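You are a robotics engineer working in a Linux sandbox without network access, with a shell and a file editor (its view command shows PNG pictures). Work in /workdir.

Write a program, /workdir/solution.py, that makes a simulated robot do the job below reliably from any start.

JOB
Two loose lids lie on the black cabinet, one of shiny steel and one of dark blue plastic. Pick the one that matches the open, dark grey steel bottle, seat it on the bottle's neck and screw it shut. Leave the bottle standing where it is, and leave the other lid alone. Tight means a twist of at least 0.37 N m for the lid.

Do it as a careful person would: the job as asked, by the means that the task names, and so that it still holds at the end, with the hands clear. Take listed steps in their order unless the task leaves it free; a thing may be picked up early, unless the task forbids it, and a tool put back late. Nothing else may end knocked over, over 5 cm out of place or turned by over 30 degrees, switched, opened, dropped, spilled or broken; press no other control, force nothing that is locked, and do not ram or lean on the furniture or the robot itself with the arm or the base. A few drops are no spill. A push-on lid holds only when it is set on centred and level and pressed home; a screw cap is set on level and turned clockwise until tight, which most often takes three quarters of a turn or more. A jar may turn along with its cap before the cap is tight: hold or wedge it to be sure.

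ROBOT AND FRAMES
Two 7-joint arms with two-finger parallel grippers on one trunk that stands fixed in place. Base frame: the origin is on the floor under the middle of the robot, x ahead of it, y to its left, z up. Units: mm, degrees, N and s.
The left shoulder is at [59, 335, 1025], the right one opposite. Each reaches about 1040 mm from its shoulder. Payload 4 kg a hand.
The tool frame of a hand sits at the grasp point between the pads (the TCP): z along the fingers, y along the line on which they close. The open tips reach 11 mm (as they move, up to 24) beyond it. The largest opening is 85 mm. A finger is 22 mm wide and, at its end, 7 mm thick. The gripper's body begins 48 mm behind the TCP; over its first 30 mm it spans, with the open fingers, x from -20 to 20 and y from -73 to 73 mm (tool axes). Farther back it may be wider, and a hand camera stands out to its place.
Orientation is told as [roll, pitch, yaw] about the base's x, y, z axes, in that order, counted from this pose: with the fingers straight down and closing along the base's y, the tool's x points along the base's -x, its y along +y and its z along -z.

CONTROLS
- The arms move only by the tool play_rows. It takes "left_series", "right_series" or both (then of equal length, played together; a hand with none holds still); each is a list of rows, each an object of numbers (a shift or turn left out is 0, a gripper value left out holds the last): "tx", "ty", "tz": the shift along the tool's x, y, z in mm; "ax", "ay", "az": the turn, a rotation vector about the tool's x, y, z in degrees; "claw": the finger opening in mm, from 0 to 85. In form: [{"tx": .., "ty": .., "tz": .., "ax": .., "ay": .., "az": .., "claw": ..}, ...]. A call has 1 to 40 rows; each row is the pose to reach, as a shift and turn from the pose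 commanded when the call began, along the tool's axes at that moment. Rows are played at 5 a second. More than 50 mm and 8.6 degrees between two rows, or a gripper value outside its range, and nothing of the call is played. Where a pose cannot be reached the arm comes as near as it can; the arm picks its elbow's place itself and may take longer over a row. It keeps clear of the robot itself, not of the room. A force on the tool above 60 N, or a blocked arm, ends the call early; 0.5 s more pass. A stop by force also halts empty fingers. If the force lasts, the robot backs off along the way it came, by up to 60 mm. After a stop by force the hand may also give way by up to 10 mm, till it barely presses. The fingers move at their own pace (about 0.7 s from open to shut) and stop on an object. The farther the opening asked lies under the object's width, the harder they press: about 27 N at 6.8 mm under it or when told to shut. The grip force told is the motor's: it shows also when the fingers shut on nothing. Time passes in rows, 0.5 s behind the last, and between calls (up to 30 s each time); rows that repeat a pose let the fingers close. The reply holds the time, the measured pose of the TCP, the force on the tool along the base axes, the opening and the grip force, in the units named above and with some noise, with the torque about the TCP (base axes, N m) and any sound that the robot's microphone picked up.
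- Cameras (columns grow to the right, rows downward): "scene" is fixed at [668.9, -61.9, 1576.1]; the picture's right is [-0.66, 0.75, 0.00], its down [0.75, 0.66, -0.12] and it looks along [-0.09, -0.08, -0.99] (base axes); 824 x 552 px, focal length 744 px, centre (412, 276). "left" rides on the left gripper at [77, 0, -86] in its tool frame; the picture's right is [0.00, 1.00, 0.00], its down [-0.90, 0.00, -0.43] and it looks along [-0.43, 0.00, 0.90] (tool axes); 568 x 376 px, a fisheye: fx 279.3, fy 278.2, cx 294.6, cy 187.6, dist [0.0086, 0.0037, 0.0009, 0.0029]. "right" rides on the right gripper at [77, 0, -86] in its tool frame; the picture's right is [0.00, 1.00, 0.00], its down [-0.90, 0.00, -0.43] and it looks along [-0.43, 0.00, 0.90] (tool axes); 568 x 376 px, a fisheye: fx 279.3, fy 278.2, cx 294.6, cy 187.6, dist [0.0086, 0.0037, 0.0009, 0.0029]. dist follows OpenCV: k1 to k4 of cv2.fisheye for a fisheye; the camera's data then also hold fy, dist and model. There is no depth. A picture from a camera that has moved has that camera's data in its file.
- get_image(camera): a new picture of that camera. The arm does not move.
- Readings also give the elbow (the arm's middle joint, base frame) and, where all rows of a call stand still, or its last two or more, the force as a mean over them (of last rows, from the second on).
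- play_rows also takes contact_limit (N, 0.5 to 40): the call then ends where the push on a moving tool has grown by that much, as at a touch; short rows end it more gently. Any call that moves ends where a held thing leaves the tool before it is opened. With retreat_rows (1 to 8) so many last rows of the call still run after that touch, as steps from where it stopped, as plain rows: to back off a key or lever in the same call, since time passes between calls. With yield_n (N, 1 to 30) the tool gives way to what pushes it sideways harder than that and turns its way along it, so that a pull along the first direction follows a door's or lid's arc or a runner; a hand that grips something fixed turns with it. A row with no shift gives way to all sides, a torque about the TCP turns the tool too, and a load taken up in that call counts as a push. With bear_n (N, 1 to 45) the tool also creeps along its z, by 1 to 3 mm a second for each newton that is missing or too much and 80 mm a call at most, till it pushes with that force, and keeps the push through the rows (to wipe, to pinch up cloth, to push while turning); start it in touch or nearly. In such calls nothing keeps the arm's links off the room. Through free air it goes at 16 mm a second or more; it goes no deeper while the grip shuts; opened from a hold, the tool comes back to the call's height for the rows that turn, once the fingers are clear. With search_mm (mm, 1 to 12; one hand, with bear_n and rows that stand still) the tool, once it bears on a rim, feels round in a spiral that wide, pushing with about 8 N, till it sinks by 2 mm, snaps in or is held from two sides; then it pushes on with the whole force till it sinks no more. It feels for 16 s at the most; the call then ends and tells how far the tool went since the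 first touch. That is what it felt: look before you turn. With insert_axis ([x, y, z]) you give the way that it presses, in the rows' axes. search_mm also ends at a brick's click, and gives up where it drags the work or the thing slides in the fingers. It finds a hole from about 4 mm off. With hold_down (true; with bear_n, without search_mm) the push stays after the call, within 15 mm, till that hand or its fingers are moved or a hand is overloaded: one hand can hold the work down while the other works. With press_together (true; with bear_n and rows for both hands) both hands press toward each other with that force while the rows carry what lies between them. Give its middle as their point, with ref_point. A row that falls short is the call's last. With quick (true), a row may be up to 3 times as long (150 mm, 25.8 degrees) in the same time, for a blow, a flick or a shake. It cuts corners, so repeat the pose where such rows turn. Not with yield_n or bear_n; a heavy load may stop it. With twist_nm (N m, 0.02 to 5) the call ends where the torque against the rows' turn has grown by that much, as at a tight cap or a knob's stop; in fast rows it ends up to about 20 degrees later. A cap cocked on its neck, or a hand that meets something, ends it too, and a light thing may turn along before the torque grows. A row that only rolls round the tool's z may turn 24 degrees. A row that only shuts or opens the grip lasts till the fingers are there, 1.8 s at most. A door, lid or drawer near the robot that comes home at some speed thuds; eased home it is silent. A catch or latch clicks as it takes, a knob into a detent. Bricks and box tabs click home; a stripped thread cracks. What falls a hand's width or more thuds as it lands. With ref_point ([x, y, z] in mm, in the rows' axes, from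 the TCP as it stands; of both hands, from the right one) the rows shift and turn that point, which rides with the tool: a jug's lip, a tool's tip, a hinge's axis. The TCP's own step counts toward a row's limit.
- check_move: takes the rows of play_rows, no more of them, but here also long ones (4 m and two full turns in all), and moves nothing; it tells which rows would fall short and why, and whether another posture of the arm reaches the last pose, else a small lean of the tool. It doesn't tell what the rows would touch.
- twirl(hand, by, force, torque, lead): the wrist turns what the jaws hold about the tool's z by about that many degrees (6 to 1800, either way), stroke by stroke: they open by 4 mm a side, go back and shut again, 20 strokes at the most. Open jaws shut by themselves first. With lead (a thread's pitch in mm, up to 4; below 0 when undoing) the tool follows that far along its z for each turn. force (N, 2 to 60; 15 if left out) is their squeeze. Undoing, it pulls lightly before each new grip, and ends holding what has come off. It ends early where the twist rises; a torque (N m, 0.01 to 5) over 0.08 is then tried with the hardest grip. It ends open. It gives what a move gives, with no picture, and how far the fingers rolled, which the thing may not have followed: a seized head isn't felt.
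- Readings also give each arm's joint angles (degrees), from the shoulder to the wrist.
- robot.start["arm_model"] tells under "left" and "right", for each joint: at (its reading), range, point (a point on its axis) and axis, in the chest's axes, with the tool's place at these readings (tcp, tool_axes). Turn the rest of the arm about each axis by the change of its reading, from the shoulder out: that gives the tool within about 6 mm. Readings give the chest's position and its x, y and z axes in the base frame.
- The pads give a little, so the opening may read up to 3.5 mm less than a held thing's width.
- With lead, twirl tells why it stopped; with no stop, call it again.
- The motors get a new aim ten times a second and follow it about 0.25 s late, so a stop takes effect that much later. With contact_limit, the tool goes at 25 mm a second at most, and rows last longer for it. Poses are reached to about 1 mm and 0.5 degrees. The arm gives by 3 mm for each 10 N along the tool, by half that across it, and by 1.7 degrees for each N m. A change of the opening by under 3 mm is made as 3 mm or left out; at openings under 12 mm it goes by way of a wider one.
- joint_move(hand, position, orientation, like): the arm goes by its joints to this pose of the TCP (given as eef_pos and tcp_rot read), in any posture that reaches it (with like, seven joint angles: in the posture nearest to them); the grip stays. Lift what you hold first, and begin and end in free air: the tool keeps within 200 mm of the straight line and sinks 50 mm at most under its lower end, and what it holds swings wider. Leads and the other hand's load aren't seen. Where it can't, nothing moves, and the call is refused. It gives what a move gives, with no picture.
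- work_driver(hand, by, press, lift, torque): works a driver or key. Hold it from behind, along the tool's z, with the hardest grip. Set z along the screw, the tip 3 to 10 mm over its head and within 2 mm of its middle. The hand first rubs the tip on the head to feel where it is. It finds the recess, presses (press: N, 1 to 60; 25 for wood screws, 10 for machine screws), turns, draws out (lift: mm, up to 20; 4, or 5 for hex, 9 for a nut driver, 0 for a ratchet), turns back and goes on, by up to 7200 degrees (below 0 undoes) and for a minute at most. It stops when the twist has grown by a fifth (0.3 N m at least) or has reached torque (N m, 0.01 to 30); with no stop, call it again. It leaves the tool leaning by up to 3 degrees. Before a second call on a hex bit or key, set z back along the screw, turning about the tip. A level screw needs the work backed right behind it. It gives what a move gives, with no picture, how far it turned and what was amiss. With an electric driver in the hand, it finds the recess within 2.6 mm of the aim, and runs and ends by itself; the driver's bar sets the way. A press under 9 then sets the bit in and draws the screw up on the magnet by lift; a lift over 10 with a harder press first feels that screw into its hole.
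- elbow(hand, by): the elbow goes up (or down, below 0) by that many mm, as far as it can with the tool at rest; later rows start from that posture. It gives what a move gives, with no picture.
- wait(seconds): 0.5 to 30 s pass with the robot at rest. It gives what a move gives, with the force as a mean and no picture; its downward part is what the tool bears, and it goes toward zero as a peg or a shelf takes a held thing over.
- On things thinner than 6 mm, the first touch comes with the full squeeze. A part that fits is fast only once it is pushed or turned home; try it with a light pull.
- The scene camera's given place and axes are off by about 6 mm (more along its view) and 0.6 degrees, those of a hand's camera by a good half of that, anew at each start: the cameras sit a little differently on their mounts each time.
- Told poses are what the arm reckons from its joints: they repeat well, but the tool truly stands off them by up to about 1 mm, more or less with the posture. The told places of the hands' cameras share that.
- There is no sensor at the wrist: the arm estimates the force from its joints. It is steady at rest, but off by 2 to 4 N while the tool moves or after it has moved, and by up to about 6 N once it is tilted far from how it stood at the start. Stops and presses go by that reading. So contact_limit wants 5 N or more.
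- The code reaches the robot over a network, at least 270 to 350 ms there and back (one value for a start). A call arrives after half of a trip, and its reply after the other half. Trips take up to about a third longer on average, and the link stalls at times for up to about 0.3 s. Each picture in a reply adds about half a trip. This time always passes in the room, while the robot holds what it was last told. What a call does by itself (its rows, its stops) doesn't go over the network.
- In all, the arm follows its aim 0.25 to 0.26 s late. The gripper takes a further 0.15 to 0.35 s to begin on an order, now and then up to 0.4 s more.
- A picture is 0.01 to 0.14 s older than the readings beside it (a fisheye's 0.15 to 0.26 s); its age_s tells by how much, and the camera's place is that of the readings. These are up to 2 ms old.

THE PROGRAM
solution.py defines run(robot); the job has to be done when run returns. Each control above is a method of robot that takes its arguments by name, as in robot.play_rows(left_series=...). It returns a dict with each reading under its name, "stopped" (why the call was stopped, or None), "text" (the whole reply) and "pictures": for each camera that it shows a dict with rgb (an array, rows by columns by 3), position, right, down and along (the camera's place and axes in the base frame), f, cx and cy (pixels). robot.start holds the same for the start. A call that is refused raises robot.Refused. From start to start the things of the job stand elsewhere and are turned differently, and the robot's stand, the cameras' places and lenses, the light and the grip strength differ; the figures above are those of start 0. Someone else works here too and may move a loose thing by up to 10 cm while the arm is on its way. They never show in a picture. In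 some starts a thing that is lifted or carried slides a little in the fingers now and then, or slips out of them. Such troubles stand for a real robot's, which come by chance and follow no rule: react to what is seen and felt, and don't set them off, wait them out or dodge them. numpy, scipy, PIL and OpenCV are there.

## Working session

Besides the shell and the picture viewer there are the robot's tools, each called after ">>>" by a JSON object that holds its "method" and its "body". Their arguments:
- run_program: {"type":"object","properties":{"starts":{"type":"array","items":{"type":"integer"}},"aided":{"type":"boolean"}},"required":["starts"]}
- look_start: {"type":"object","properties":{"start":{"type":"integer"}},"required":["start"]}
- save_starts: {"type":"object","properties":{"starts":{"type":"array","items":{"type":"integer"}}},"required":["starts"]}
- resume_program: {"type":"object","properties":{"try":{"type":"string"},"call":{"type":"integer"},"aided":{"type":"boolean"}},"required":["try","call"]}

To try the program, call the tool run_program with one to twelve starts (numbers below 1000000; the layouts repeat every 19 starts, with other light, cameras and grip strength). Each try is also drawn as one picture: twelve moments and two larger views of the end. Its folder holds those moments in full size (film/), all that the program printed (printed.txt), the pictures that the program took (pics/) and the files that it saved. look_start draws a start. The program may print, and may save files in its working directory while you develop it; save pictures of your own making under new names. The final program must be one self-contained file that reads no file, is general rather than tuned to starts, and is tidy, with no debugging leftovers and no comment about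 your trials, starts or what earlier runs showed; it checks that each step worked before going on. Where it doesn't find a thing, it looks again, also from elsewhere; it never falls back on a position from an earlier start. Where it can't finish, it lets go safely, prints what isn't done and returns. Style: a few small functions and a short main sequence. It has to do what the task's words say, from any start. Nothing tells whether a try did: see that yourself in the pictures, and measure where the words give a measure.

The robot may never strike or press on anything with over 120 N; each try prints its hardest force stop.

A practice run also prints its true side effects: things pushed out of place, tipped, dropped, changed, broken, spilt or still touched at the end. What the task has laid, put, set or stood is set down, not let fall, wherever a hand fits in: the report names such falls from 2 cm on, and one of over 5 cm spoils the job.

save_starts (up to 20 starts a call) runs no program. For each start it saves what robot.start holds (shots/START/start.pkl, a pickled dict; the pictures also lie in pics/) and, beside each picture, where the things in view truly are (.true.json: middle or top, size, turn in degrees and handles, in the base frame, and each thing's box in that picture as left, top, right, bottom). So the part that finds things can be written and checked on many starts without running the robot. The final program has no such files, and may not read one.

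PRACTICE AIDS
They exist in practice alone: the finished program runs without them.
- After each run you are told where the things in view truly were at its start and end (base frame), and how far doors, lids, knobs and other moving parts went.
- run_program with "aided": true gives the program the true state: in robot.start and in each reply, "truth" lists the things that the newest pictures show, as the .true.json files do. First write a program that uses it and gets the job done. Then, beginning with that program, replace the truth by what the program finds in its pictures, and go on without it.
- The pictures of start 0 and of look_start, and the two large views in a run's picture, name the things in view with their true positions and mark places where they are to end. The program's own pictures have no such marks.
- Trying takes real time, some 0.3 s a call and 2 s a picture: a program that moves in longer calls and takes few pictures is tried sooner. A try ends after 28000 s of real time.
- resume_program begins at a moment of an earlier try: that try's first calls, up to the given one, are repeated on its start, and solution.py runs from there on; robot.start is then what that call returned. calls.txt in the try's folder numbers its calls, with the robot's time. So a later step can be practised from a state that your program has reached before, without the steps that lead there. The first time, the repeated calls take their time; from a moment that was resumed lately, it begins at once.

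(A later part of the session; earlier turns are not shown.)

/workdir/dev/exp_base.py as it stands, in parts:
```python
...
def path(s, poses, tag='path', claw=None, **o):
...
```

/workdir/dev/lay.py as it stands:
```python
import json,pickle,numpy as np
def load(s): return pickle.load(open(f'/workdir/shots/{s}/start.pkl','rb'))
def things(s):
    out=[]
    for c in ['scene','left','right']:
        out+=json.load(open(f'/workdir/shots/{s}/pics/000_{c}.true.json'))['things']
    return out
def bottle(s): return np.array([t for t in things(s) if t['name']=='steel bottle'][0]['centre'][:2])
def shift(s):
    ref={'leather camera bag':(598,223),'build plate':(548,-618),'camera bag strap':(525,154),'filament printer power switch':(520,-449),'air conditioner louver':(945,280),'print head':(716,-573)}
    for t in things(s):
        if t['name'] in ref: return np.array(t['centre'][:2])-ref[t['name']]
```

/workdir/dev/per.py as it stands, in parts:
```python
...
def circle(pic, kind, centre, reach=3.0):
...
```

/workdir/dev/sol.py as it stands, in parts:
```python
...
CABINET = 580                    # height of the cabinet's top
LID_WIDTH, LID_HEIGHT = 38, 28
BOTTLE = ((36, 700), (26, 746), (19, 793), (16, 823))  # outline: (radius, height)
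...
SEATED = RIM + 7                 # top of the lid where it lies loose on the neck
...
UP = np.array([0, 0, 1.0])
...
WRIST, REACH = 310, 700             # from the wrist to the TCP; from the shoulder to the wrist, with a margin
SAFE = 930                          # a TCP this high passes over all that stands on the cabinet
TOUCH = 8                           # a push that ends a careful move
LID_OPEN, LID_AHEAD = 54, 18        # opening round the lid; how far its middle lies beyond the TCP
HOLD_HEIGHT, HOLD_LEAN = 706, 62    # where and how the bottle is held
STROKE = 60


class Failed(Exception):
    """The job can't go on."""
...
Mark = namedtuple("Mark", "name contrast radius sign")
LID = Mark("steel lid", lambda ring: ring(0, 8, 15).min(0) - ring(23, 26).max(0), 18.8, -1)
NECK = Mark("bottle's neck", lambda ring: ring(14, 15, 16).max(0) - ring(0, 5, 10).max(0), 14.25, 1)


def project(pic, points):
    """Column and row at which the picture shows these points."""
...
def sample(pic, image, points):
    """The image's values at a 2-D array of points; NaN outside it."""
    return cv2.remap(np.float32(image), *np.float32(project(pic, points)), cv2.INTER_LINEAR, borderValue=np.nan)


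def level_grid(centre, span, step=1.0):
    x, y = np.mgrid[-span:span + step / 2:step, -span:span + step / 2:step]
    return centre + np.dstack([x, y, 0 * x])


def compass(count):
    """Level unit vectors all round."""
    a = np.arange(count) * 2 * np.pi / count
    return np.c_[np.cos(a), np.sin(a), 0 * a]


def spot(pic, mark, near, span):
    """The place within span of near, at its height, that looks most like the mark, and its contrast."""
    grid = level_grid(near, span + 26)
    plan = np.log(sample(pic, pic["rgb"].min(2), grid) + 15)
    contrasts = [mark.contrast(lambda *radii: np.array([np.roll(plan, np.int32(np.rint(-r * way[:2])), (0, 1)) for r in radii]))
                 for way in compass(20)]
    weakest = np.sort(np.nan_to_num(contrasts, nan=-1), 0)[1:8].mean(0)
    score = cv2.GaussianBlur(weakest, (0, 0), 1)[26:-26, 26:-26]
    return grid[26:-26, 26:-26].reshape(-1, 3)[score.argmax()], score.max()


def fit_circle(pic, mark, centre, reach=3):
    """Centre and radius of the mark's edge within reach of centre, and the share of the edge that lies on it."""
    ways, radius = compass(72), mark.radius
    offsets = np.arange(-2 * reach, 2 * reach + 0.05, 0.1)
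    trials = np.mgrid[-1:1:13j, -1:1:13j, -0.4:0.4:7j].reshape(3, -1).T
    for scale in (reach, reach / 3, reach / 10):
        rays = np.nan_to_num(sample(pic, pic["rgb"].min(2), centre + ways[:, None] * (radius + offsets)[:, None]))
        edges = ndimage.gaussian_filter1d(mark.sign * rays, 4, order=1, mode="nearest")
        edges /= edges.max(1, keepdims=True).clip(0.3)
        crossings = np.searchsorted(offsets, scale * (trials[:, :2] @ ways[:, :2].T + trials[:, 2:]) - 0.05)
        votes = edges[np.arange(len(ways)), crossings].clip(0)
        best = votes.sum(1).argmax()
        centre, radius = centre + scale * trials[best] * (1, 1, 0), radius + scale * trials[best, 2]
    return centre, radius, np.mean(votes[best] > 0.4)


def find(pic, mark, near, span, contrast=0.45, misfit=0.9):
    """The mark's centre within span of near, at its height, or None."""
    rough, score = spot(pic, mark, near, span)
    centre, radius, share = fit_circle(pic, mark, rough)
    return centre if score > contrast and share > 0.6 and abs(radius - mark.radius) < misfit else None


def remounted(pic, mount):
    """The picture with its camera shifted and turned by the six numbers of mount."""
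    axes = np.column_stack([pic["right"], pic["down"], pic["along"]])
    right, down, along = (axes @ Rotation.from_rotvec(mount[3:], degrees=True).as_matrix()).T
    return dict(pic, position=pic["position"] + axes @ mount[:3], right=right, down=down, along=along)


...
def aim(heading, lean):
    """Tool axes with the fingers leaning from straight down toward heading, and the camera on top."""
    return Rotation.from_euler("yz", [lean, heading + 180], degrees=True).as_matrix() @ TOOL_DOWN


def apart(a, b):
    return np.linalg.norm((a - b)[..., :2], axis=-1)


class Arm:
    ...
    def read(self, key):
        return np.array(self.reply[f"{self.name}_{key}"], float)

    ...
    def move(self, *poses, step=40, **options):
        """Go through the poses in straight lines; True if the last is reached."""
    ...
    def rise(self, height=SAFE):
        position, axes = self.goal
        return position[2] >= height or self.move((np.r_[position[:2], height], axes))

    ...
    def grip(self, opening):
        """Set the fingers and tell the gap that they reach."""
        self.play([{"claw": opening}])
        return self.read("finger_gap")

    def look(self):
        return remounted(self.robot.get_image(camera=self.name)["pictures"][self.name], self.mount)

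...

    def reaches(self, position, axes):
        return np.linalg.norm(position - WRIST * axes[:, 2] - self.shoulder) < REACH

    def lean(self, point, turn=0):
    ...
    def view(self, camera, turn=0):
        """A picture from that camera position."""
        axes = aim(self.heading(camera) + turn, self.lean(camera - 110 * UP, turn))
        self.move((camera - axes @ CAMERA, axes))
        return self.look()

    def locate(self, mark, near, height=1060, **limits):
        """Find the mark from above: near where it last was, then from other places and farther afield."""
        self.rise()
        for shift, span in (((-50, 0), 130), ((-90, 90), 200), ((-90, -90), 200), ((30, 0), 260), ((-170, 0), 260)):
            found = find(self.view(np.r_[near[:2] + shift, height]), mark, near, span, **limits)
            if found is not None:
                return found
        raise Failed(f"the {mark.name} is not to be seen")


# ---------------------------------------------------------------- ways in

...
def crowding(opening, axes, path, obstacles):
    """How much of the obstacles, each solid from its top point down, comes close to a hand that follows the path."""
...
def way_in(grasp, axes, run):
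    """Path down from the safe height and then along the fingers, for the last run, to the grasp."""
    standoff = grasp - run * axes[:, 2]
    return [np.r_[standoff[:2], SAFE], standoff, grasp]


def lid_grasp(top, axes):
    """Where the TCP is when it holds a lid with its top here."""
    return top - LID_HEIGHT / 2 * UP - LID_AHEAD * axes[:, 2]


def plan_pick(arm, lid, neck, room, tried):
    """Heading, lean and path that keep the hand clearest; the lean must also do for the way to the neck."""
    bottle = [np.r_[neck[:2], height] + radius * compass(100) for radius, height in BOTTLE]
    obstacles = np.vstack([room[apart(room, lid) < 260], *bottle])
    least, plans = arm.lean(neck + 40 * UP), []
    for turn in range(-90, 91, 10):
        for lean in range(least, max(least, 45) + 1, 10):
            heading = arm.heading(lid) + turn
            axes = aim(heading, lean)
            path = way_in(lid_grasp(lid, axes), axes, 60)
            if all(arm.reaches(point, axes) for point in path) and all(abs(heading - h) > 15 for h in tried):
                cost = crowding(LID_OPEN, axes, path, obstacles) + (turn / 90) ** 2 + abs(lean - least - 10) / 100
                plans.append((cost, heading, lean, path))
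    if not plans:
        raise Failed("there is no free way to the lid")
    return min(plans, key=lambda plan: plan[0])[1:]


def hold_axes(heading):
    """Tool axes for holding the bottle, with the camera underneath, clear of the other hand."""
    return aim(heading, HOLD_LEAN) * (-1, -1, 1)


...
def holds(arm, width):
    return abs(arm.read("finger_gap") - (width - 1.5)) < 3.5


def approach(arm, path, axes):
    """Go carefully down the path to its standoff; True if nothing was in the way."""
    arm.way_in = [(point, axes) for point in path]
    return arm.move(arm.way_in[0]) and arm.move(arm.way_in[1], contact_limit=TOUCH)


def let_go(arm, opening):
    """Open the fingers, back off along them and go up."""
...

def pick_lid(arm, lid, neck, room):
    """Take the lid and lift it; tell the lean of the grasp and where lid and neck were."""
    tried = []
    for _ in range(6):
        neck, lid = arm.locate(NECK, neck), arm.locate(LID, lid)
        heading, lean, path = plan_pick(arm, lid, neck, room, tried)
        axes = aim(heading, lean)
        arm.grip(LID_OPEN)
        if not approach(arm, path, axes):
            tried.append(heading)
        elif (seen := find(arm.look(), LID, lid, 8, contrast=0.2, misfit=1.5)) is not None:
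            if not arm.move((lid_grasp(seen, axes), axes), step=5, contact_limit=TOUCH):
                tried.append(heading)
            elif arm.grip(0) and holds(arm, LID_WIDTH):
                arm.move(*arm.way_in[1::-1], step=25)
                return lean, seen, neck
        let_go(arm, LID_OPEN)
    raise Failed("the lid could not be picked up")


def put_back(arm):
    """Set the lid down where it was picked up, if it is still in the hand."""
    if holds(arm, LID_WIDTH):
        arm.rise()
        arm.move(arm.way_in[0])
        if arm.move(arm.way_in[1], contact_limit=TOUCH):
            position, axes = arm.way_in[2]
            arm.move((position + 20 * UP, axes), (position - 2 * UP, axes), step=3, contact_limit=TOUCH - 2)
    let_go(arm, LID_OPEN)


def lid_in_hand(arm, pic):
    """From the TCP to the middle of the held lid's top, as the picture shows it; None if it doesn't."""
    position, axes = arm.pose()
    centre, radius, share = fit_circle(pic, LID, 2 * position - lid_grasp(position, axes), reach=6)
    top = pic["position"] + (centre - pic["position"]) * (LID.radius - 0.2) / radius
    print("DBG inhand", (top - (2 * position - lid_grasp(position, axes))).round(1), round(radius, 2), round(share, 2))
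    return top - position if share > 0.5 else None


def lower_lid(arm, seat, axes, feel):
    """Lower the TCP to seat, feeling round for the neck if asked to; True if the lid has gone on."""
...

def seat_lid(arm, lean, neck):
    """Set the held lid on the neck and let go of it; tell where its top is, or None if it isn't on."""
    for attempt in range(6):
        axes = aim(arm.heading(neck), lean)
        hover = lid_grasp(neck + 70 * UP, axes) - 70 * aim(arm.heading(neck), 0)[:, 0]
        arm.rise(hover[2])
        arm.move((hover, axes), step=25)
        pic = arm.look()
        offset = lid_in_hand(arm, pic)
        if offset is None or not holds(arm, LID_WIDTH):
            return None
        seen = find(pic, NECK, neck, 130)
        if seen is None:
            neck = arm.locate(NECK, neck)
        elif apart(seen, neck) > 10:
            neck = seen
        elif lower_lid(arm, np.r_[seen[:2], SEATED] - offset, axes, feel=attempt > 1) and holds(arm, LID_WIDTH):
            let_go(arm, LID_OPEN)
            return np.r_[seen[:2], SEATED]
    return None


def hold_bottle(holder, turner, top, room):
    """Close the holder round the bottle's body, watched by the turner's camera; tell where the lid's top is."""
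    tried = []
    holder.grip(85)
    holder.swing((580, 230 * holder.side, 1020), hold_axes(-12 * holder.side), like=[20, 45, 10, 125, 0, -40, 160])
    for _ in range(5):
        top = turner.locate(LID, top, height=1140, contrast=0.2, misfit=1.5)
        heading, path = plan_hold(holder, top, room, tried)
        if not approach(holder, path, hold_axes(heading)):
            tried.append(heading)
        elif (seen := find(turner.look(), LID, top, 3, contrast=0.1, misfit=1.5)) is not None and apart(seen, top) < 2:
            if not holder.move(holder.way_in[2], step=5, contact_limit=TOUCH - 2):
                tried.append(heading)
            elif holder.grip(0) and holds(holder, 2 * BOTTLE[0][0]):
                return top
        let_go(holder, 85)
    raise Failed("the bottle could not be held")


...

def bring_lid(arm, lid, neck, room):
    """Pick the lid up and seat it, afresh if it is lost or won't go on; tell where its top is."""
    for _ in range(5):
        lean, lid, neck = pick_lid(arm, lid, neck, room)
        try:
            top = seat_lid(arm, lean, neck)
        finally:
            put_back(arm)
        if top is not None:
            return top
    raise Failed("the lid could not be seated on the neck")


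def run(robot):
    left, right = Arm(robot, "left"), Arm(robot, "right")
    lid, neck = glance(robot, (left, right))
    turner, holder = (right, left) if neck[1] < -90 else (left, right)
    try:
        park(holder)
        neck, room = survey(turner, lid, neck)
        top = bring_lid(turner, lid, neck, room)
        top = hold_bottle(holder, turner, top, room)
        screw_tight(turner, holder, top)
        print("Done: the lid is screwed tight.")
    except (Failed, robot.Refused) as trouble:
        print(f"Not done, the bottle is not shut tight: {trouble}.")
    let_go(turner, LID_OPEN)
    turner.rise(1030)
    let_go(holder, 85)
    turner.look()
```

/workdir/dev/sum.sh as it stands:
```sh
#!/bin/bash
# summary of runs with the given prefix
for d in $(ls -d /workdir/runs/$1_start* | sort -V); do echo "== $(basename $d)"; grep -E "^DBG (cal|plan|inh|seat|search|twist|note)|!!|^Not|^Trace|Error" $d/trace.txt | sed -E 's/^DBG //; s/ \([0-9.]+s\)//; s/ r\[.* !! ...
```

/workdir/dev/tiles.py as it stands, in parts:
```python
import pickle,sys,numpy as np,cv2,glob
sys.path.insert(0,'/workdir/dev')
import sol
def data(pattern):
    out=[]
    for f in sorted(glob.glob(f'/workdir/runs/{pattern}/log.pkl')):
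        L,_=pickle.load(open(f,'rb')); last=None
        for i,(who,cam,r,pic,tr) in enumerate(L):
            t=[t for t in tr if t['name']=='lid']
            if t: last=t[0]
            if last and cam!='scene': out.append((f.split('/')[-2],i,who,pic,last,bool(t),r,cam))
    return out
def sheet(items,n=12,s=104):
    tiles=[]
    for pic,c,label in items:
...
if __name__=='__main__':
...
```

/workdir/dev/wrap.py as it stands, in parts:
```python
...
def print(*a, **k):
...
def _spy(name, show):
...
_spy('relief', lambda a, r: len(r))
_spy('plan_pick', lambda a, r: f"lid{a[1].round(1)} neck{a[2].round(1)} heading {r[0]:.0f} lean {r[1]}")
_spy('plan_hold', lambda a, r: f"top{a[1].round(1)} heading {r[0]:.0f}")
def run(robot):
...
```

```bash
cd /workdir && cat > dev/t11.py <<'E'
import sys; sys.path.insert(0,'/workdir/dev')
from tiles import *
from sol import *
import collections
np.set_printoptions(linewidth=200,suppress=True,precision=2)
ANY=Mark("x",eval(sys.argv[1]),18.8,-1)
D=[d for d in data('02[01]_*') if d[4]['tilt'] in (0,90,180)]
D+=[d for d in data('01[37]_*') if d[5] and d[4]['centre'][2]==594 and d[4]['tilt']==0 and 'pick_lid' in d[2]]
res=collections.defaultdict(list); names=collections.defaultdict(list)
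for run,i,who,pic,t,seen,r,cam in D:
    c=np.r_[t['centre'][:2],608.]; dist=np.linalg.norm(c-pic['position'])
    if dist<150 or (run[-2:],i)==('36',21): continue
    p,s=spot(pic,ANY,c,12 if dist<300 else 200)
    cc,rad,share=fit_circle(pic,LID,p)
    rings=np.log(sample(pic,pic['rgb'].min(2),cc+compass(36)[:,None]*np.arange(0,19.)[:,None])+15)
    hollow=np.median(rings[:,16:].max(1)-rings[:,8:16].min(1))
    rough=np.median(np.ptp(rings[:,:18],axis=1))
    # rival
    m=dict(pic); im=pic['rgb'].copy(); u,v=project(pic,c); cv2.circle(im,(int(u),int(v)),int(279*26/dist),np.median(im[int(v)-25:int(v)+25,int(u)-25:int(u)+25].reshape(-1,3),0).tolist(),-1); m['rgb']=im
    p2,s2=spot(m,ANY,c,200) if dist>300 else (c,0)
    kind={0:'up',90:'side',180:'down'}[t['tilt']]
    res[kind,dist<300].append((s,apart(p,c),rad,share,hollow,s2,s-s2)); names[kind,dist<300].append(f"{run[-2:]}:{i}")
print('score err rad share hollow rival lead')
for k,v in sorted(res.items()):
    v=np.array(v); print(k,len(v)); print(np.percentile(v,[0,10,50,90,100],axis=0)); print('  lost:',[n for n,x in zip(names[k],v) if x[1]>14])
E
python3 dev/t11.py "lambda ring: ring(10,14,17).max(0)-ring(25,28).max(0)"
```

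```text
score err rad share hollow rival lead
('down', np.False_) 22
[[  0.47   1.    17.08   0.32  -0.09   0.14   0.  ]
 [  0.61   3.16  17.08   0.42  -0.06   0.27   0.  ]
 [  0.69  65.83  18.81   0.78   0.02   0.66   0.  ]
 [  0.74 167.09  19.17   1.     0.36   0.74   0.44]
 [  0.8  204.01  19.28   1.     0.42   0.77   0.46]]
  lost: ['t6:5', '35:15', '35:16', '36:15', '36:16', '36:17', '36:18', '36:23', '36:24', '36:25', '36:26']
('down', np.True_) 12
[[ 0.39  1.   18.04  1.    0.36  0.    0.39]
 [ 0.41  1.   18.07  1.    0.4   0.    0.41]
 [ 0.49  2.24 18.89  1.    0.98  0.    0.49]
 [ 0.61  4.44 18.97  1.    1.29  0.    0.61]
 [ 0.64  5.66 19.01  1.    1.47  0.    0.64]]
  lost: []
('side', np.False_) 24
[[  0.69   2.24  17.08   0.43  -0.16   0.13   0.  ]
 [  0.72   2.83  17.08   0.46  -0.14   0.2    0.02]
 [  1.05   5.52  17.08   0.65  -0.04   0.55   0.43]
 [  1.09  11.96  19.08   0.82   0.07   0.73   0.86]
 [  1.14 167.44  19.32   0.86   0.18   0.81   0.92]]
  lost: ['36:7', '36:10']
('side', np.True_) 16
[[ 0.52  0.   17.08  0.32 -0.02  0.    0.52]
 [ 0.73  1.21 17.08  0.44  0.    0.    0.73]
 [ 0.9   3.86 17.76  0.51  0.11  0.    0.9 ]
 [ 0.99  7.61 18.67  0.61  0.29  0.    0.99]
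 [ 1.02  8.25 19.25  0.65  0.38  0.    1.02]]
  lost: []
('up', np.False_) 39
[[  0.7    1.    17.12   0.53  -0.07   0.15   0.  ]
 [  0.82   2.24  18.54   0.99  -0.04   0.2    0.15]
 [  0.93   4.24  18.76   1.     0.02   0.41   0.51]
 [  1.02  10.39  19.17   1.     0.05   0.73   0.71]
 [  1.03 150.57  19.29   1.     0.06   0.8    0.84]]
  lost: ['36:1']
('up', np.True_) 19
[[ 0.59  1.   17.77  0.56 -0.02  0.    0.59]
 [ 0.75  2.19 17.86  0.96 -0.01  0.    0.75]
 [ 0.87  4.24 18.4   1.    0.03  0.    0.87]
 [ 0.95  8.06 18.83  1.    0.09  0.    0.95]
 [ 0.97  9.22 19.24  1.    0.14  0.    0.97]]
  lost: []
```

```bash
cd /workdir && cat > dev/t12.py <<'E'
import sys; sys.path.insert(0,'/workdir/dev')
from tiles import *
from sol import *
np.set_printoptions(linewidth=200,suppress=True,precision=2)
ANY=Mark("x",eval(sys.argv[1]),18.8,-1)
def smap(pic, mark, near, span):
    grid = level_grid(near, span + 28)
    plan = np.log(sample(pic, pic["rgb"].min(2), grid) + 15)
    contrasts = [mark.contrast(lambda *radii: np.array([np.roll(plan, np.int32(np.rint(-r * way[:2])), (0, 1)) for r in radii])) for way in compass(20)]
    weakest = np.sort(np.nan_to_num(contrasts, nan=-1), 0)[1:8].mean(0)
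    return grid[28:-28,28:-28], cv2.GaussianBlur(weakest, (0, 0), 1)[28:-28, 28:-28]
D=[d for d in data('02[01]_*') if d[4]['tilt'] in (0,90,180) and d[2].endswith('view/look')]
groups={}
for d in D: groups.setdefault((d[0],tuple(d[4]['centre']),d[4]['tilt']),[]).append(d[3])
ims=[]
for (run,c,t),pics in groups.items():
    if len(pics)<3: continue
    c=np.r_[c[:2],608.]
    maps=[smap(p,ANY,c+(80,0,0),230) for p in pics[-4:]]
    g=maps[0][0]; M=np.array([cv2.dilate(np.float32(m[1]),np.ones((7,7))) for m in maps])
    for name,m in (('min',M.min(0)),('2nd',np.sort(M,0)[1])):
        near=apart(g,c)<25
        far=np.where(near,-1,m); k=far.argmax()
        print(run[-2:],t,name,'lid %.2f rival %.2f at'%(m[near].max(),far.max()),g.reshape(-1,3)[k][:2],end=' | ')
    print()
E
python3 dev/t12.py "lambda ring: ring(10,14,17).max(0)-ring(25,28).max(0)"
```

```text
t6 180 min lid 0.41 rival 0.07 at [ 793. -106.] | t6 180 2nd lid 0.65 rival 0.12 at [790. 207.] | 
t6 90 min lid 0.73 rival 0.08 at [676. -86.] | t6 90 2nd lid 1.05 rival 0.14 at [766. 225.] | 
t6 0 min lid 0.80 rival 0.08 at [675. -84.] | t6 0 2nd lid 0.83 rival 0.13 at [851. 111.] | 
21 90 min lid 1.03 rival 0.16 at [ 665. -152.] | 21 90 2nd lid 1.05 rival 0.16 at [ 661. -152.] | 
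21 180 min lid 0.64 rival 0.16 at [ 665. -151.] | 21 180 2nd lid 0.65 rival 0.17 at [ 664. -151.] | 
21 90 min lid 1.01 rival 0.17 at [ 661. -150.] | 21 90 2nd lid 1.02 rival 0.17 at [ 662. -150.] | 
21 0 min lid 0.93 rival 0.17 at [ 663. -149.] | 21 0 2nd lid 0.93 rival 0.18 at [ 663. -148.] | 
35 90 min lid 1.00 rival 0.13 at [ 702. -113.] | 35 90 2nd lid 1.02 rival 0.22 at [772. 221.] | 
35 180 min lid 0.59 rival 0.13 at [ 701. -113.] | 35 180 2nd lid 0.61 rival 0.17 at [817. -87.] | 
35 90 min lid 1.03 rival 0.12 at [ 704. -114.] | 35 90 2nd lid 1.09 rival 0.19 at [820. -88.] | 
35 0 min lid 0.78 rival 0.13 at [ 701. -113.] | 35 0 2nd lid 0.86 rival 0.19 at [819. -88.] | 
36 90 min lid 0.64 rival 0.19 at [ 812. -233.] | 36 90 2nd lid 0.68 rival 0.42 at [ 800. -231.] | 
36 180 min lid 0.27 rival 0.10 at [742. 169.] | 36 180 2nd lid 0.58 rival 0.46 at [ 806. -231.] | 
36 180 min lid 0.34 rival 0.13 at [622. -48.] | 36 180 2nd lid 0.43 rival 0.51 at [868.  87.] | 
```

```bash
cd /workdir && cat > dev/t13.py <<'E'
import sys; sys.path.insert(0,'/workdir/dev')
from tiles import *
from sol import *
import collections
np.set_printoptions(linewidth=200,suppress=True,precision=2)
ANY=Mark("x",eval(sys.argv[1]),18.8,-1)
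def smap(pics, mark, near, span, how):
    grid = level_grid(near, span + 28)
    P = np.array([np.log(sample(pic, pic["rgb"].min(2), grid) + 15) for pic in pics])
    plan = how(P)
    contrasts = [mark.contrast(lambda *radii: np.array([np.roll(plan, np.int32(np.rint(-r * way[:2])), (0, 1)) for r in radii])) for way in compass(20)]
    weakest = np.sort(np.nan_to_num(contrasts, nan=-1), 0)[1:8].mean(0)
    return grid[28:-28,28:-28], cv2.GaussianBlur(weakest, (0, 0), 1)[28:-28, 28:-28]
A=[d for d in data('02[01]_*') if d[4]['tilt'] in (0,90,180)]
if 'far' in sys.argv:
  groups={}
  for d in A:
    if d[2].endswith('view/look'): groups.setdefault((d[0],tuple(d[4]['centre']),d[4]['tilt']),[]).append(d[3])
  for (run,c,t),pics in groups.items():
    if len(pics)<3: continue
    c=np.r_[c[:2],608.]
    for name,how in (('min',lambda P:P.min(0)),('med',lambda P:np.median(P,0)),('mean',lambda P:P.mean(0))):
        g,m=smap(pics[-4:],ANY,c+(80,0,0),230,how)
        near=apart(g,c)<25
        far=np.where(near,-1,m); k=far.argmax()
        print(run[-2:],t,name,'%.2f/%.2f'%(m[near].max(),far.max()),g.reshape(-1,3)[k][:2],end=' | ')
    print()
else:
  D=A+[d for d in data('01[37]_*') if d[5] and d[4]['centre'][2]==594 and d[4]['tilt']==0 and 'pick_lid' in d[2]]
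  res=collections.defaultdict(list)
  for run,i,who,pic,t,seen,r,cam in D:
    c=np.r_[t['centre'][:2],608.]; dist=np.linalg.norm(c-pic['position'])
    if not 150<dist<300: continue
    if not seen: c=c
    g,m=smap([pic],ANY,c,12,lambda P:P[0]); p=g.reshape(-1,3)[m.argmax()]; s=m.max()
    cc,rad,share=fit_circle(pic,LID,p,5)
    top=cc if share>.8 else p
    ways=compass(72)
    rings=np.log(sample(pic,pic['rgb'].min(2),top+ways[:,None]*np.arange(0,29.)[:,None])+15)
    hollow=np.median(rings[:,16:19].max(1)-rings[:,8:16].min(1))
    w=(rings[:,14:21].mean(1)*(ways[:,0]+1j*ways[:,1])**2).mean()
    kind={0:'up',90:'side',180:'down'}[t['tilt']]
    res[kind].append((s,apart(top,c),rad,share,hollow,abs(w)/s))
    if kind=='side': print(f"{run[-2:]}:{i} {np.degrees(np.angle(-w))/2:.0f}/{r[cam+'_tcp_rot'][2]%180-180:.0f} l{r[cam+'_tcp_rot'][1]:.0f} {(top-c)[:2]}",end='; ')
    if kind!='side' and share<.9: print('LOW',run,i,share,s)
  print('\nscore err rad share hollow elong')
  for k,v in sorted(res.items()):
    v=np.array(v); print(k,len(v)); print(np.percentile(v,[0,50,100],axis=0))
E
M="lambda ring: ring(10,14,17).max(0)-ring(25,28).max(0)"; python3 dev/t13.py "$M" far; python3 dev/t13.py "$M"
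```

```text
t6 180 min 0.57/0.17 [942. 189.] | t6 180 med 0.75/0.15 [788. 209.] | t6 180 mean 0.61/0.15 [668. -77.] | 
t6 90 min 0.99/0.19 [776. 221.] | t6 90 med 1.02/0.24 [770. 225.] | t6 90 mean 0.99/0.24 [776. 219.] | 
t6 0 min 0.86/0.21 [ 688. -216.] | t6 0 med 0.86/0.24 [770. 225.] | t6 0 mean 0.85/0.24 [776. 219.] | 
21 90 min 1.01/0.38 [704. 120.] | 21 90 med 1.06/0.21 [769. 144.] | 21 90 mean 1.06/0.22 [847.  66.] | 
21 180 min 0.59/0.32 [704. 117.] | 21 180 med 0.70/0.19 [770. 144.] | 21 180 mean 0.69/0.24 [477.  77.] | 
21 90 min 1.06/0.27 [770. 144.] | 21 90 med 1.06/0.20 [562. 192.] | 21 90 mean 1.05/0.26 [474.  86.] | 
21 0 min 0.97/0.19 [771. 145.] | 21 0 med 0.93/0.17 [ 664. -150.] | 21 0 mean 0.96/0.24 [474.  89.] | 
35 90 min 0.92/0.28 [699. 251.] | 35 90 med 1.02/0.26 [774. 223.] | 35 90 mean 1.02/0.26 [578. 247.] | 
35 180 min 0.47/0.17 [766. 236.] | 35 180 med 0.65/0.24 [775. 223.] | 35 180 mean 0.62/0.26 [617. 202.] | 
35 90 min 0.90/0.21 [770. 216.] | 35 90 med 1.08/0.30 [771. 218.] | 35 90 mean 1.06/0.24 [612. 207.] | 
35 0 min 0.81/0.25 [778. 226.] | 35 0 med 0.87/0.29 [771. 218.] | 35 0 mean 0.86/0.26 [612. 206.] | 
36 90 min 0.63/0.27 [ 802. -226.] | 36 90 med 0.66/0.46 [ 809. -231.] | 36 90 mean 0.66/0.42 [ 809. -231.] | 
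36 180 min 0.31/0.15 [ 751. -199.] | 36 180 med 0.54/0.45 [ 812. -232.] | 36 180 mean 0.51/0.43 [ 812. -232.] | 
36 180 min 0.33/0.22 [688. 219.] | 36 180 med 0.49/0.54 [870.  89.] | 36 180 mean 0.50/0.48 [870.  89.] | 
t6:9 -15/-10 l27 [2. 8.]; 21:5 -0/-44 l45 [ 4. -1.]; 21:6 -18/-44 l25 [ 1. -1.]; 21:11 -46/-44 l0 [0. 1.]; 21:21 -6/-44 l45 [ 4. -2.]; 21:22 -42/-44 l25 [ 1. -1.]; 21:27 -60/-44 l0 [-1.  3.]; 35:5 -28/-36 l45 [6. 0.]; 35:6 -40/-36 l25 [4. 1.]; 35:11 -37/-36 l0 [0. 0.]; 35:21 -16/-36 l45 [8. 0.]; 35:22 -36/-36 l25 [3. 3.]; 35:27 -19/-36 l-0 [-2.  1.]; 36:5 44/-140 l45 [-3. -1.]; 36:6 36/-140 l25 [-3.  2.]; 36:11 26/-140 l0 [-6. -4.]; 
score err rad share hollow elong
down 13
[[ 0.05  1.06 18.07  1.    0.37  0.07]
 [ 0.47  2.06 18.87  1.    0.98  0.13]
 [ 0.64  5.4  19.02  1.    1.54  1.08]]
side 16
[[ 0.52  0.   15.93  0.4  -0.12  0.04]
 [ 0.9   3.86 16.58  0.49  0.05  0.09]
 [ 1.02  8.25 18.42  0.69  0.32  0.18]]
up 19
[[ 0.59  1.   17.78  1.   -0.02  0.01]
 [ 0.87  1.93 18.42  1.    0.03  0.03]
 [ 0.97  6.18 19.24  1.    0.13  0.09]]
```

```bash
cd /workdir && cp dev/sol.py dev/sol_v1.py && python3 - <<'E'
s=open('dev/sol.py').read()
def rep(a,b):
    global s
    assert s.count(a)==1,(s.count(a),a)
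    s=s.replace(a,b)
def between(a,b,new):
    global s
    i=s.index(a); j=s.index(b,i)
    s=s[:i]+new+s[j:]

rep('''STROKE = 60
''','''STROKE, TIP = 60, 73                # one turn of the lid on the neck; one that tips a fallen lid over
''')
rep('''NECK = Mark("bottle's neck", lambda ring: ring(14, 15, 16).max(0) - ring(0, 5, 10).max(0), 14.25, 1)
''','''ANY_WAY_UP = LID._replace(contrast=lambda ring: ring(10, 14, 17).max(0) - ring(25, 28).max(0))
NECK = Mark("bottle's neck", lambda ring: ring(14, 15, 16).max(0) - ring(0, 5, 10).max(0), 14.25, 1)

# How the lid lies on the cabinet. axis is the heading of its axis if it lies on its side, else None.
Lie = namedtuple("Lie", "top upright axis")
''')
rep('''def level_grid(''','''def brightness(pic, points):
    return np.log(sample(pic, pic["rgb"].min(2), points) + 15)


def level_grid(''')
between('def spot(','def fit_circle(','''def spot(pics, mark, near, span):
    """The place within span of near, at its height, that looks most like the mark in the pictures, and its contrast."""
    def likeness(plan):
        contrasts = [mark.contrast(lambda *radii: np.array([np.roll(plan, np.int32(np.rint(-r * way[:2])), (0, 1)) for r in radii]))
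                     for way in compass(20)]
        weakest = np.sort(np.nan_to_num(contrasts, nan=-1), 0)[1:8].mean(0)
        return cv2.GaussianBlur(weakest, (0, 0), 1)[28:-28, 28:-28]

    grid = level_grid(near, span + 28)
    score = np.quantile([likeness(brightness(pic, grid)) for pic in pics], 0.25, axis=0)
    return grid[28:-28, 28:-28].reshape(-1, 3)[score.argmax()], score.max()


''')
rep('rough, score = spot(pic, mark, near, span)','rough, score = spot([pic], mark, near, span)')
rep('''def remounted(''','''def lid_lie(pic, near, span):
    """How the lid lies within span of near, or None. Upside down it shows a rim, on its side ribs along its axis."""
    rough, score = spot([pic], ANY_WAY_UP, near, span)
    top, radius, share = fit_circle(pic, LID, rough, reach=5)
    if share > 0.8 and abs(radius - LID.radius) < 1.5:
        rays = brightness(pic, top + compass(36)[:, None] * np.arange(8, 19)[:, None])
        return Lie(top, np.median(rays[:, 8:].max(1) - rays[:, :8].min(1)) < 0.25, None)
    dx, dy = np.gradient(brightness(pic, level_grid(rough, 9, 0.3)))
    ribs = (dy - 1j * dx) ** 2
    if score > 0.3 and abs(ribs.sum()) > 0.5 * abs(ribs).sum():
        return Lie(rough, False, np.angle(ribs.sum(), deg=True) / 2)
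    return None


def remounted(''')
rep('''    def reaches(self, position, axes):
        return np.linalg.norm(position - WRIST * axes[:, 2] - self.shoulder) < REACH
''','''    def reaches(self, position, axes, reach=REACH):
        return np.linalg.norm(position - WRIST * axes[:, 2] - self.shoulder) < reach
''')
between('    def locate(','# ---------------------------------------------------------------- ways in','''    def locate(self, mark, near, height=1060, or_else=None, **limits):
        """Find the mark from above: near where it last was, then from other places and farther afield."""
        self.rise()
        pics = []
        for shift, span in (((-50, 0), 130), ((-90, 90), 200), ((-90, -90), 200), ((30, 0), 260), ((-170, 0), 260)):
            pics.append(self.view(np.r_[near[:2] + shift, height]))
            found = find(pics[-1], mark, near, span, **limits)
            if found is not None:
                return found
        if or_else:
            found, score = spot(pics, or_else, near, 300)
            print("DBG fallen", found.round(), round(score, 2))
            if score > 0.25:
                return found
        raise Failed(f"the {mark.name} is not to be seen")


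''')
between('def plan_pick(','def hold_axes(','''def bottle_outline(neck):
    return np.vstack([np.r_[neck[:2], height] + radius * compass(100) for radius, height in BOTTLE])


def askew(heading, axis, period):
    """How far the heading is from the axis, if both repeat after period; 0 where there is no axis."""
    return 0 if axis is None else abs((heading - axis + period / 2) % period - period / 2)


def plan_pick(arm, lid, axis, neck, room, tried):
    """Heading, lean and path that keep the hand clearest; the lean must also do for the way to the neck."""
    bottle, room = bottle_outline(neck), room[apart(room, lid) < 260]
    least, plans = arm.lean(neck + 40 * UP), []
    for turn in range(-90, 91, 10):
        for lean in range(least, 56, 10):
            heading = arm.heading(lid) + turn
            axes = aim(heading, lean)
            path = way_in(lid_grasp(lid, axes), axes, 60)
            if (all(arm.reaches(point, axes) for point in path) and all(abs(heading - h) > 15 for h in tried)
                    and askew(heading, axis, 90) <= 5 and crowding(LID_OPEN, axes, path, bottle) < BRUSH):
                cost = crowding(LID_OPEN, axes, path, np.vstack([room, bottle])) + askew(heading, axis, 180) / 15
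                plans.append((cost + (turn / 90) ** 2 + abs(lean - least - 10) / 100, heading, lean, path))
    if not plans:
        raise Failed("there is no free way to the lid")
    return min(plans, key=lambda plan: plan[0])[1:]


def plan_tip(arm, place, neck, room):
    """Heading and first lean of the stroke that tips the lid over at this place with the hand clearest."""
    obstacles, plans = np.vstack([room[apart(room, place) < 400], bottle_outline(neck)]), []
    for turn in range(-70, 71, 10):
        heading = arm.heading(place) + turn
        for first in range(0, 11, 2):
            arc = [aim(heading, lean) for lean in np.linspace(first, first + TIP, 5)]
            if all(arm.reaches(lid_grasp(place, axes), axes, REACH + 20) for axes in arc):
                cost = sum(crowding(LID_OPEN, axes, way_in(lid_grasp(place, axes), axes, 30), obstacles) for axes in arc)
                plans.append((cost + (turn / 40) ** 2 + first / 5, heading, first))
                break
    if not plans:
        raise Failed("there is no room to turn the fallen lid over")
    return min(plans)[1:]


''')
rep('''TOUCH = 8                           # a push that ends a careful move
''','''TOUCH = 8                           # a push that ends a careful move
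BRUSH = 10                          # crowding at which the hand would brush the bottle
''')
rep('''    return abs(arm.read("finger_gap") - (width - 1.5)) < 3.5
''','''    return abs(arm.read("finger_gap") - (width - 1.5)) < 3.5 and arm.read("gripper_force") > 8


def take(arm, width):
    """Close gently on something this wide; True if it is held."""
    arm.grip(width - 3)
    return holds(arm, width)
''')
between('def pick_lid(','def lid_in_hand(','''def pick_lid(arm, lid, neck, room):
    """Take the lid and lift it; tell how it lay, the lean of the grasp and where the neck was."""
    tried, axis = [], None
    for _ in range(7):
        neck, lid = arm.locate(NECK, neck), arm.locate(LID, lid, or_else=ANY_WAY_UP)
        heading, lean, path = plan_pick(arm, lid, axis, neck, room, tried)
        axes = aim(heading, lean)
        arm.grip(LID_OPEN)
        if not approach(arm, path, axes):
            tried.append(heading)
        elif (lie := lid_lie(arm.look(), lid, 10)) and askew(heading, axis := lie.axis, 90) < 15:
            if not arm.move((lid_grasp(lie.top, axes), axes), step=5, contact_limit=TOUCH):
                tried.append(heading)
            elif take(arm, LID_WIDTH if askew(heading, axis, 180) < 45 else LID_HEIGHT):
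                arm.move((arm.goal[0] + 30 * UP, axes), step=15)
                return lie, lean, neck
        let_go(arm, LID_OPEN)
    raise Failed("the lid could not be picked up")


def set_down(arm, place, axes):
    """Carry the held lid to that place on the cabinet and lower it until it touches."""
    grasp = lid_grasp(place, axes)
    if arm.rise() and approach(arm, way_in(grasp, axes, 60), axes):
        arm.move((grasp + 20 * UP, axes), (grasp - 2 * UP, axes), step=3, contact_limit=TOUCH - 2)


def set_upright(arm, lean, place, neck, room):
    """Set the held lid down at place and tip it over, a quarter turn at a time, until it stands upright."""
    heading, first = plan_tip(arm, place, neck, room)
    axes = aim(heading, lean)
    arc = [aim(heading, lean) for lean in np.linspace(first, first + TIP, 11)]
    beyond = place + 10 * aim(heading, 0)[:, 0]  # the lid topples backward
    set_down(arm, place, axes)
    for _ in range(5):
        arm.grip(LID_OPEN)
        arm.move((arm.goal[0] + 10 * UP, arm.goal[1]), arm.way_in[1], step=15)
        lie = lid_lie(arm.look(), place, 30)
        print("DBG lie", lie)
        if not lie or lie.upright or askew(heading, lie.axis, 180) > 15:
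            return
        grasp = lid_grasp(lie.top, arc[0])
        arm.move((grasp + 40 * UP, arc[0]))
        if not (arm.move((grasp, arc[0]), step=5, contact_limit=TOUCH) and take(arm, LID_WIDTH)):
            return
        arm.move(*[(lid_grasp(beyond + 18 * UP, tilt), tilt) for tilt in arc])
        arm.move((lid_grasp(beyond, arc[-1]), arc[-1]), step=3, contact_limit=TOUCH)


''')
between('def seat_lid(','def hold_bottle(','''def seat_lid(arm, lean, neck):
    """Set the held lid on the neck and let go of it, unless it is lost or won't go on; tell where the neck was."""
    for attempt in range(6):
        axes = aim(arm.heading(neck), lean)
        hover = lid_grasp(neck + 70 * UP, axes) - 70 * aim(arm.heading(neck), 0)[:, 0]
        if not (holds(arm, LID_WIDTH) and arm.rise(hover[2])):
            break
        arm.move((hover, axes), step=25)
        pic = arm.look()
        offset = lid_in_hand(arm, pic)
        if offset is None or not holds(arm, LID_WIDTH):
            break
        seen = find(pic, NECK, neck, 130)
        if seen is None:
            neck = arm.locate(NECK, neck)
        elif apart(seen, neck) > 10:
            neck = seen
        elif lower_lid(arm, np.r_[seen[:2], SEATED] - offset, axes, feel=attempt > 1):
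            let_go(arm, LID_OPEN)
    return neck


''')
between('def bring_lid(','def run(','''def bring_lid(arm, lid, neck, room):
    """Pick the lid up and seat it, afresh if it is lost or won't go on; tell where its top is."""
    home = None  # where the lid first lay: a free place within easy reach
    for _ in range(8):
        lie, lean, neck = pick_lid(arm, lid, neck, room)
        lid = home = lie.top if home is None else home
        try:
            if lie.upright:
                neck = seat_lid(arm, lean, neck)
            else:
                set_upright(arm, lean, home, neck, room)
        finally:
            if arm.read("gripper_force") > 8:
                set_down(arm, lie.top, arm.way_in[0][1])
            let_go(arm, LID_OPEN)
        top = find(arm.view(neck + (-40, 0, 230)), LID, np.r_[neck[:2], SEATED], 130, contrast=0.1, misfit=1.5)
        if top is not None:
            return top
    raise Failed("the lid could not be seated on the neck")


''')
open('dev/sol.py','w').write(s)
w=open('dev/wrap.py').read()
w=w.replace('''f"lid{a[1].round(1)} neck{a[2].round(1)} heading''','''f"lid{a[1].round(1)} axis {a[2] and round(a[2])} neck{a[3].round(1)} heading''')
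w=w.replace("_spy('plan_hold'","_spy('plan_tip', lambda a, r: f\"own {a[0].heading(a[1]):.0f} heading {r[0]:.0f} first {r[1]}\")\n_spy('lid_lie', lambda a, r: r and f\"{r.top.round(1)} up {r.upright} axis {r.axis and round(r.axis)}\")\n_spy('plan_hold'")
open('dev/wrap.py','w').write(w)
E
sed -i 's/(cal|plan|inh|seat|search|twist|note)/(cal|plan|inh|seat|search|twist|note|lid_lie|fallen)/' dev/sum.sh
cat > dev/t14.py <<'E'
import sys; sys.path.insert(0,'/workdir/dev')
from tiles import *
from sol import *
import collections
np.set_printoptions(linewidth=200,suppress=True,precision=1)
D=[d for d in data('02[01]_*') if d[4]['tilt'] in (0,90,180)]+[d for d in data('01[37]_*') if d[5] and d[4]['centre'][2]==594 and d[4]['tilt']==0 and 'pick_lid' in d[2]]
n=collections.Counter()
for run,i,who,pic,t,seen,r,cam in D:
    c=np.r_[t['centre'][:2],608.]; dist=np.linalg.norm(c-pic['position'])
    if not 150<dist<300: continue
    for span in (10,30):
        l=lid_lie(pic,c,span); got=None if l is None else 0 if l.upright else 180 if l.axis is None else 90
        n[t['tilt'],got,span]+=1
        if got==90 and span==30: print(f"{askew(r[cam+'_tcp_rot'][2],l.axis,180):.0f}",end=' ')
        if got!=t['tilt']: print('\nBAD',run,i,span,l)
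    for off in ((70,0,0),(0,70,0),(0,-70,0)):
        l=lid_lie(pic,c+off,10); n['empty',l is None]+=1
print(n)
# planner costs on the logged rooms
class R: start=None
import lay
for f in sorted(glob.glob('/workdir/runs/01[37]_*/log.pkl')):
    L,S=pickle.load(open(f,'rb')); 
    l=[x for x in L if x[0].startswith('bring_lid/pick_lid/look')][0]; R.start=l[2]; arm=Arm(R,l[1])
    lid=np.r_[[t for t in l[4] if t['name']=='lid'][0]['centre'][:2],608.]; neck=np.r_[[t for t in l[4] if t['name']!='lid'][0]['centre'][:2],823.]
    room=S['relief'][0]; room=room[(apart(room,lid)>45)&(apart(room,neck)>50)]
    h,lean,path=plan_pick(arm,lid,None,neck,room,[]); th,first=plan_tip(arm,lid,neck,room)
    tb=max(crowding(54,a,way_in(lid_grasp(lid,a),a,30),bottle_outline(neck)) for a in [aim(th,x) for x in np.linspace(first,first+73,5)])
    tr=max(crowding(54,a,way_in(lid_grasp(lid,a),a,30),room) for a in [aim(th,x) for x in np.linspace(first,first+73,5)])
    print(f.split('/')[-2],arm.name,f"own {arm.heading(lid):.0f} pick {h:.0f}/{lean} bottle {crowding(54,aim(h,lean),path,bottle_outline(neck)):.1f} | tip {th:.0f}/{first} bottle {tb:.1f} room {tr:.1f}")
E
python3 dev/t14.py
```

```text
0 0 1 1 3 3 3 1 1 2 1 0 1 1 0 1 
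BAD 021_start36 21 30 None
Counter({('empty', True): 139, (0, 0, 10): 19, (0, 0, 30): 19, (90, 90, 10): 16, (90, 90, 30): 16, (180, 180, 10): 13, (180, 180, 30): 12, ('empty', False): 5, (180, None, 30): 1})
013_start1 right own 31 pick 31/30 bottle 0.0 | tip 31/0 bottle 0.0 room 0.1
013_start11 left own -30 pick -30/30 bottle 0.0 | tip -30/0 bottle 0.0 room 0.0
013_start4 left own -26 pick 4/38 bottle 0.0 | tip 14/0 bottle 0.3 room 0.3
013_start9 left own -25 pick -15/50 bottle 0.5 | tip -25/0 bottle 24.4 room 3.9
017_start0 left own -31 pick -21/30 bottle 0.0 | tip 29/0 bottle 1.7 room 0.0
017_start2 left own -34 pick -34/30 bottle 0.0 | tip -34/0 bottle 0.0 room 0.0
017_start3 left own -30 pick -20/31 bottle 0.0 | tip -20/0 bottle 0.4 room 0.1
017_start5 right own 31 pick 41/30 bottle 0.0 | tip 51/2 bottle 0.0 room 0.6
017_start6 left own -29 pick -29/31 bottle 0.0 | tip -29/0 bottle 0.0 room 0.0
017_start7 left own -27 pick 13/30 bottle 0.1 | tip 23/0 bottle 8.3 room 0.2
```

```bash
cd /workdir && cat > dev/t15.py <<'E'
import pickle,sys,numpy as np,cv2,glob,warnings,time
warnings.simplefilter('ignore')
sys.path.insert(0,'/workdir/dev')
from sol import *
def bare(pics, lid):
    grid = level_grid(np.r_[lid[:2], CABINET], 200, 2.5)
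    colours = np.log(np.nanmedian([sample(pic, pic["rgb"], grid) for pic in pics], 0) + 15)
    odd = np.abs(colours - cv2.medianBlur(np.float32(colours),5)*0 - np.nanmedian(colours[apart(grid, lid) < 60], 0))
    hue = np.ptp(colours - np.nanmedian(colours[apart(grid, lid) < 60], 0), axis=2)
    plain = (odd.max(2) < A) & (hue < B) | (apart(grid, lid) < 32)
    return grid, ndimage.distance_transform_edt(plain) * 2.5, colours
A,B=float(sys.argv[1]),float(sys.argv[2])
rows=[]
for f in sorted(glob.glob('/workdir/runs/01[37]_*/log.pkl')):
    L,S=pickle.load(open(f,'rb'))
    pics=[remounted(l[3],S['calibrate'][0]) for l in L if l[0]=='survey/view/look']
    l=[x for x in L if x[0].startswith('bring_lid/pick_lid/look')][0]
    lid=np.r_[[t for t in l[4] if t['name']=='lid'][0]['centre'][:2],608.]
    t=time.time(); g,d,c=bare(pics,lid)
    im=np.uint8(np.clip((np.exp(np.nan_to_num(c))-15)*1.6,0,255))[...,::-1].copy()
    m=im.copy(); m[d==0]=(0,0,160); m[d>35]=(0,160,0); m[d>50]=(0,255,0)
    rows.append(np.vstack([im,m]))
print(time.time()-t)
cv2.imwrite('/workdir/dev/z.png',cv2.resize(np.vstack([np.hstack(rows[:5]),np.hstack(rows[5:])]),None,fx=1.3,fy=1.3))
E
python3 dev/t15.py 0.5 0.18
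```

```text
0.08889174461364746
```

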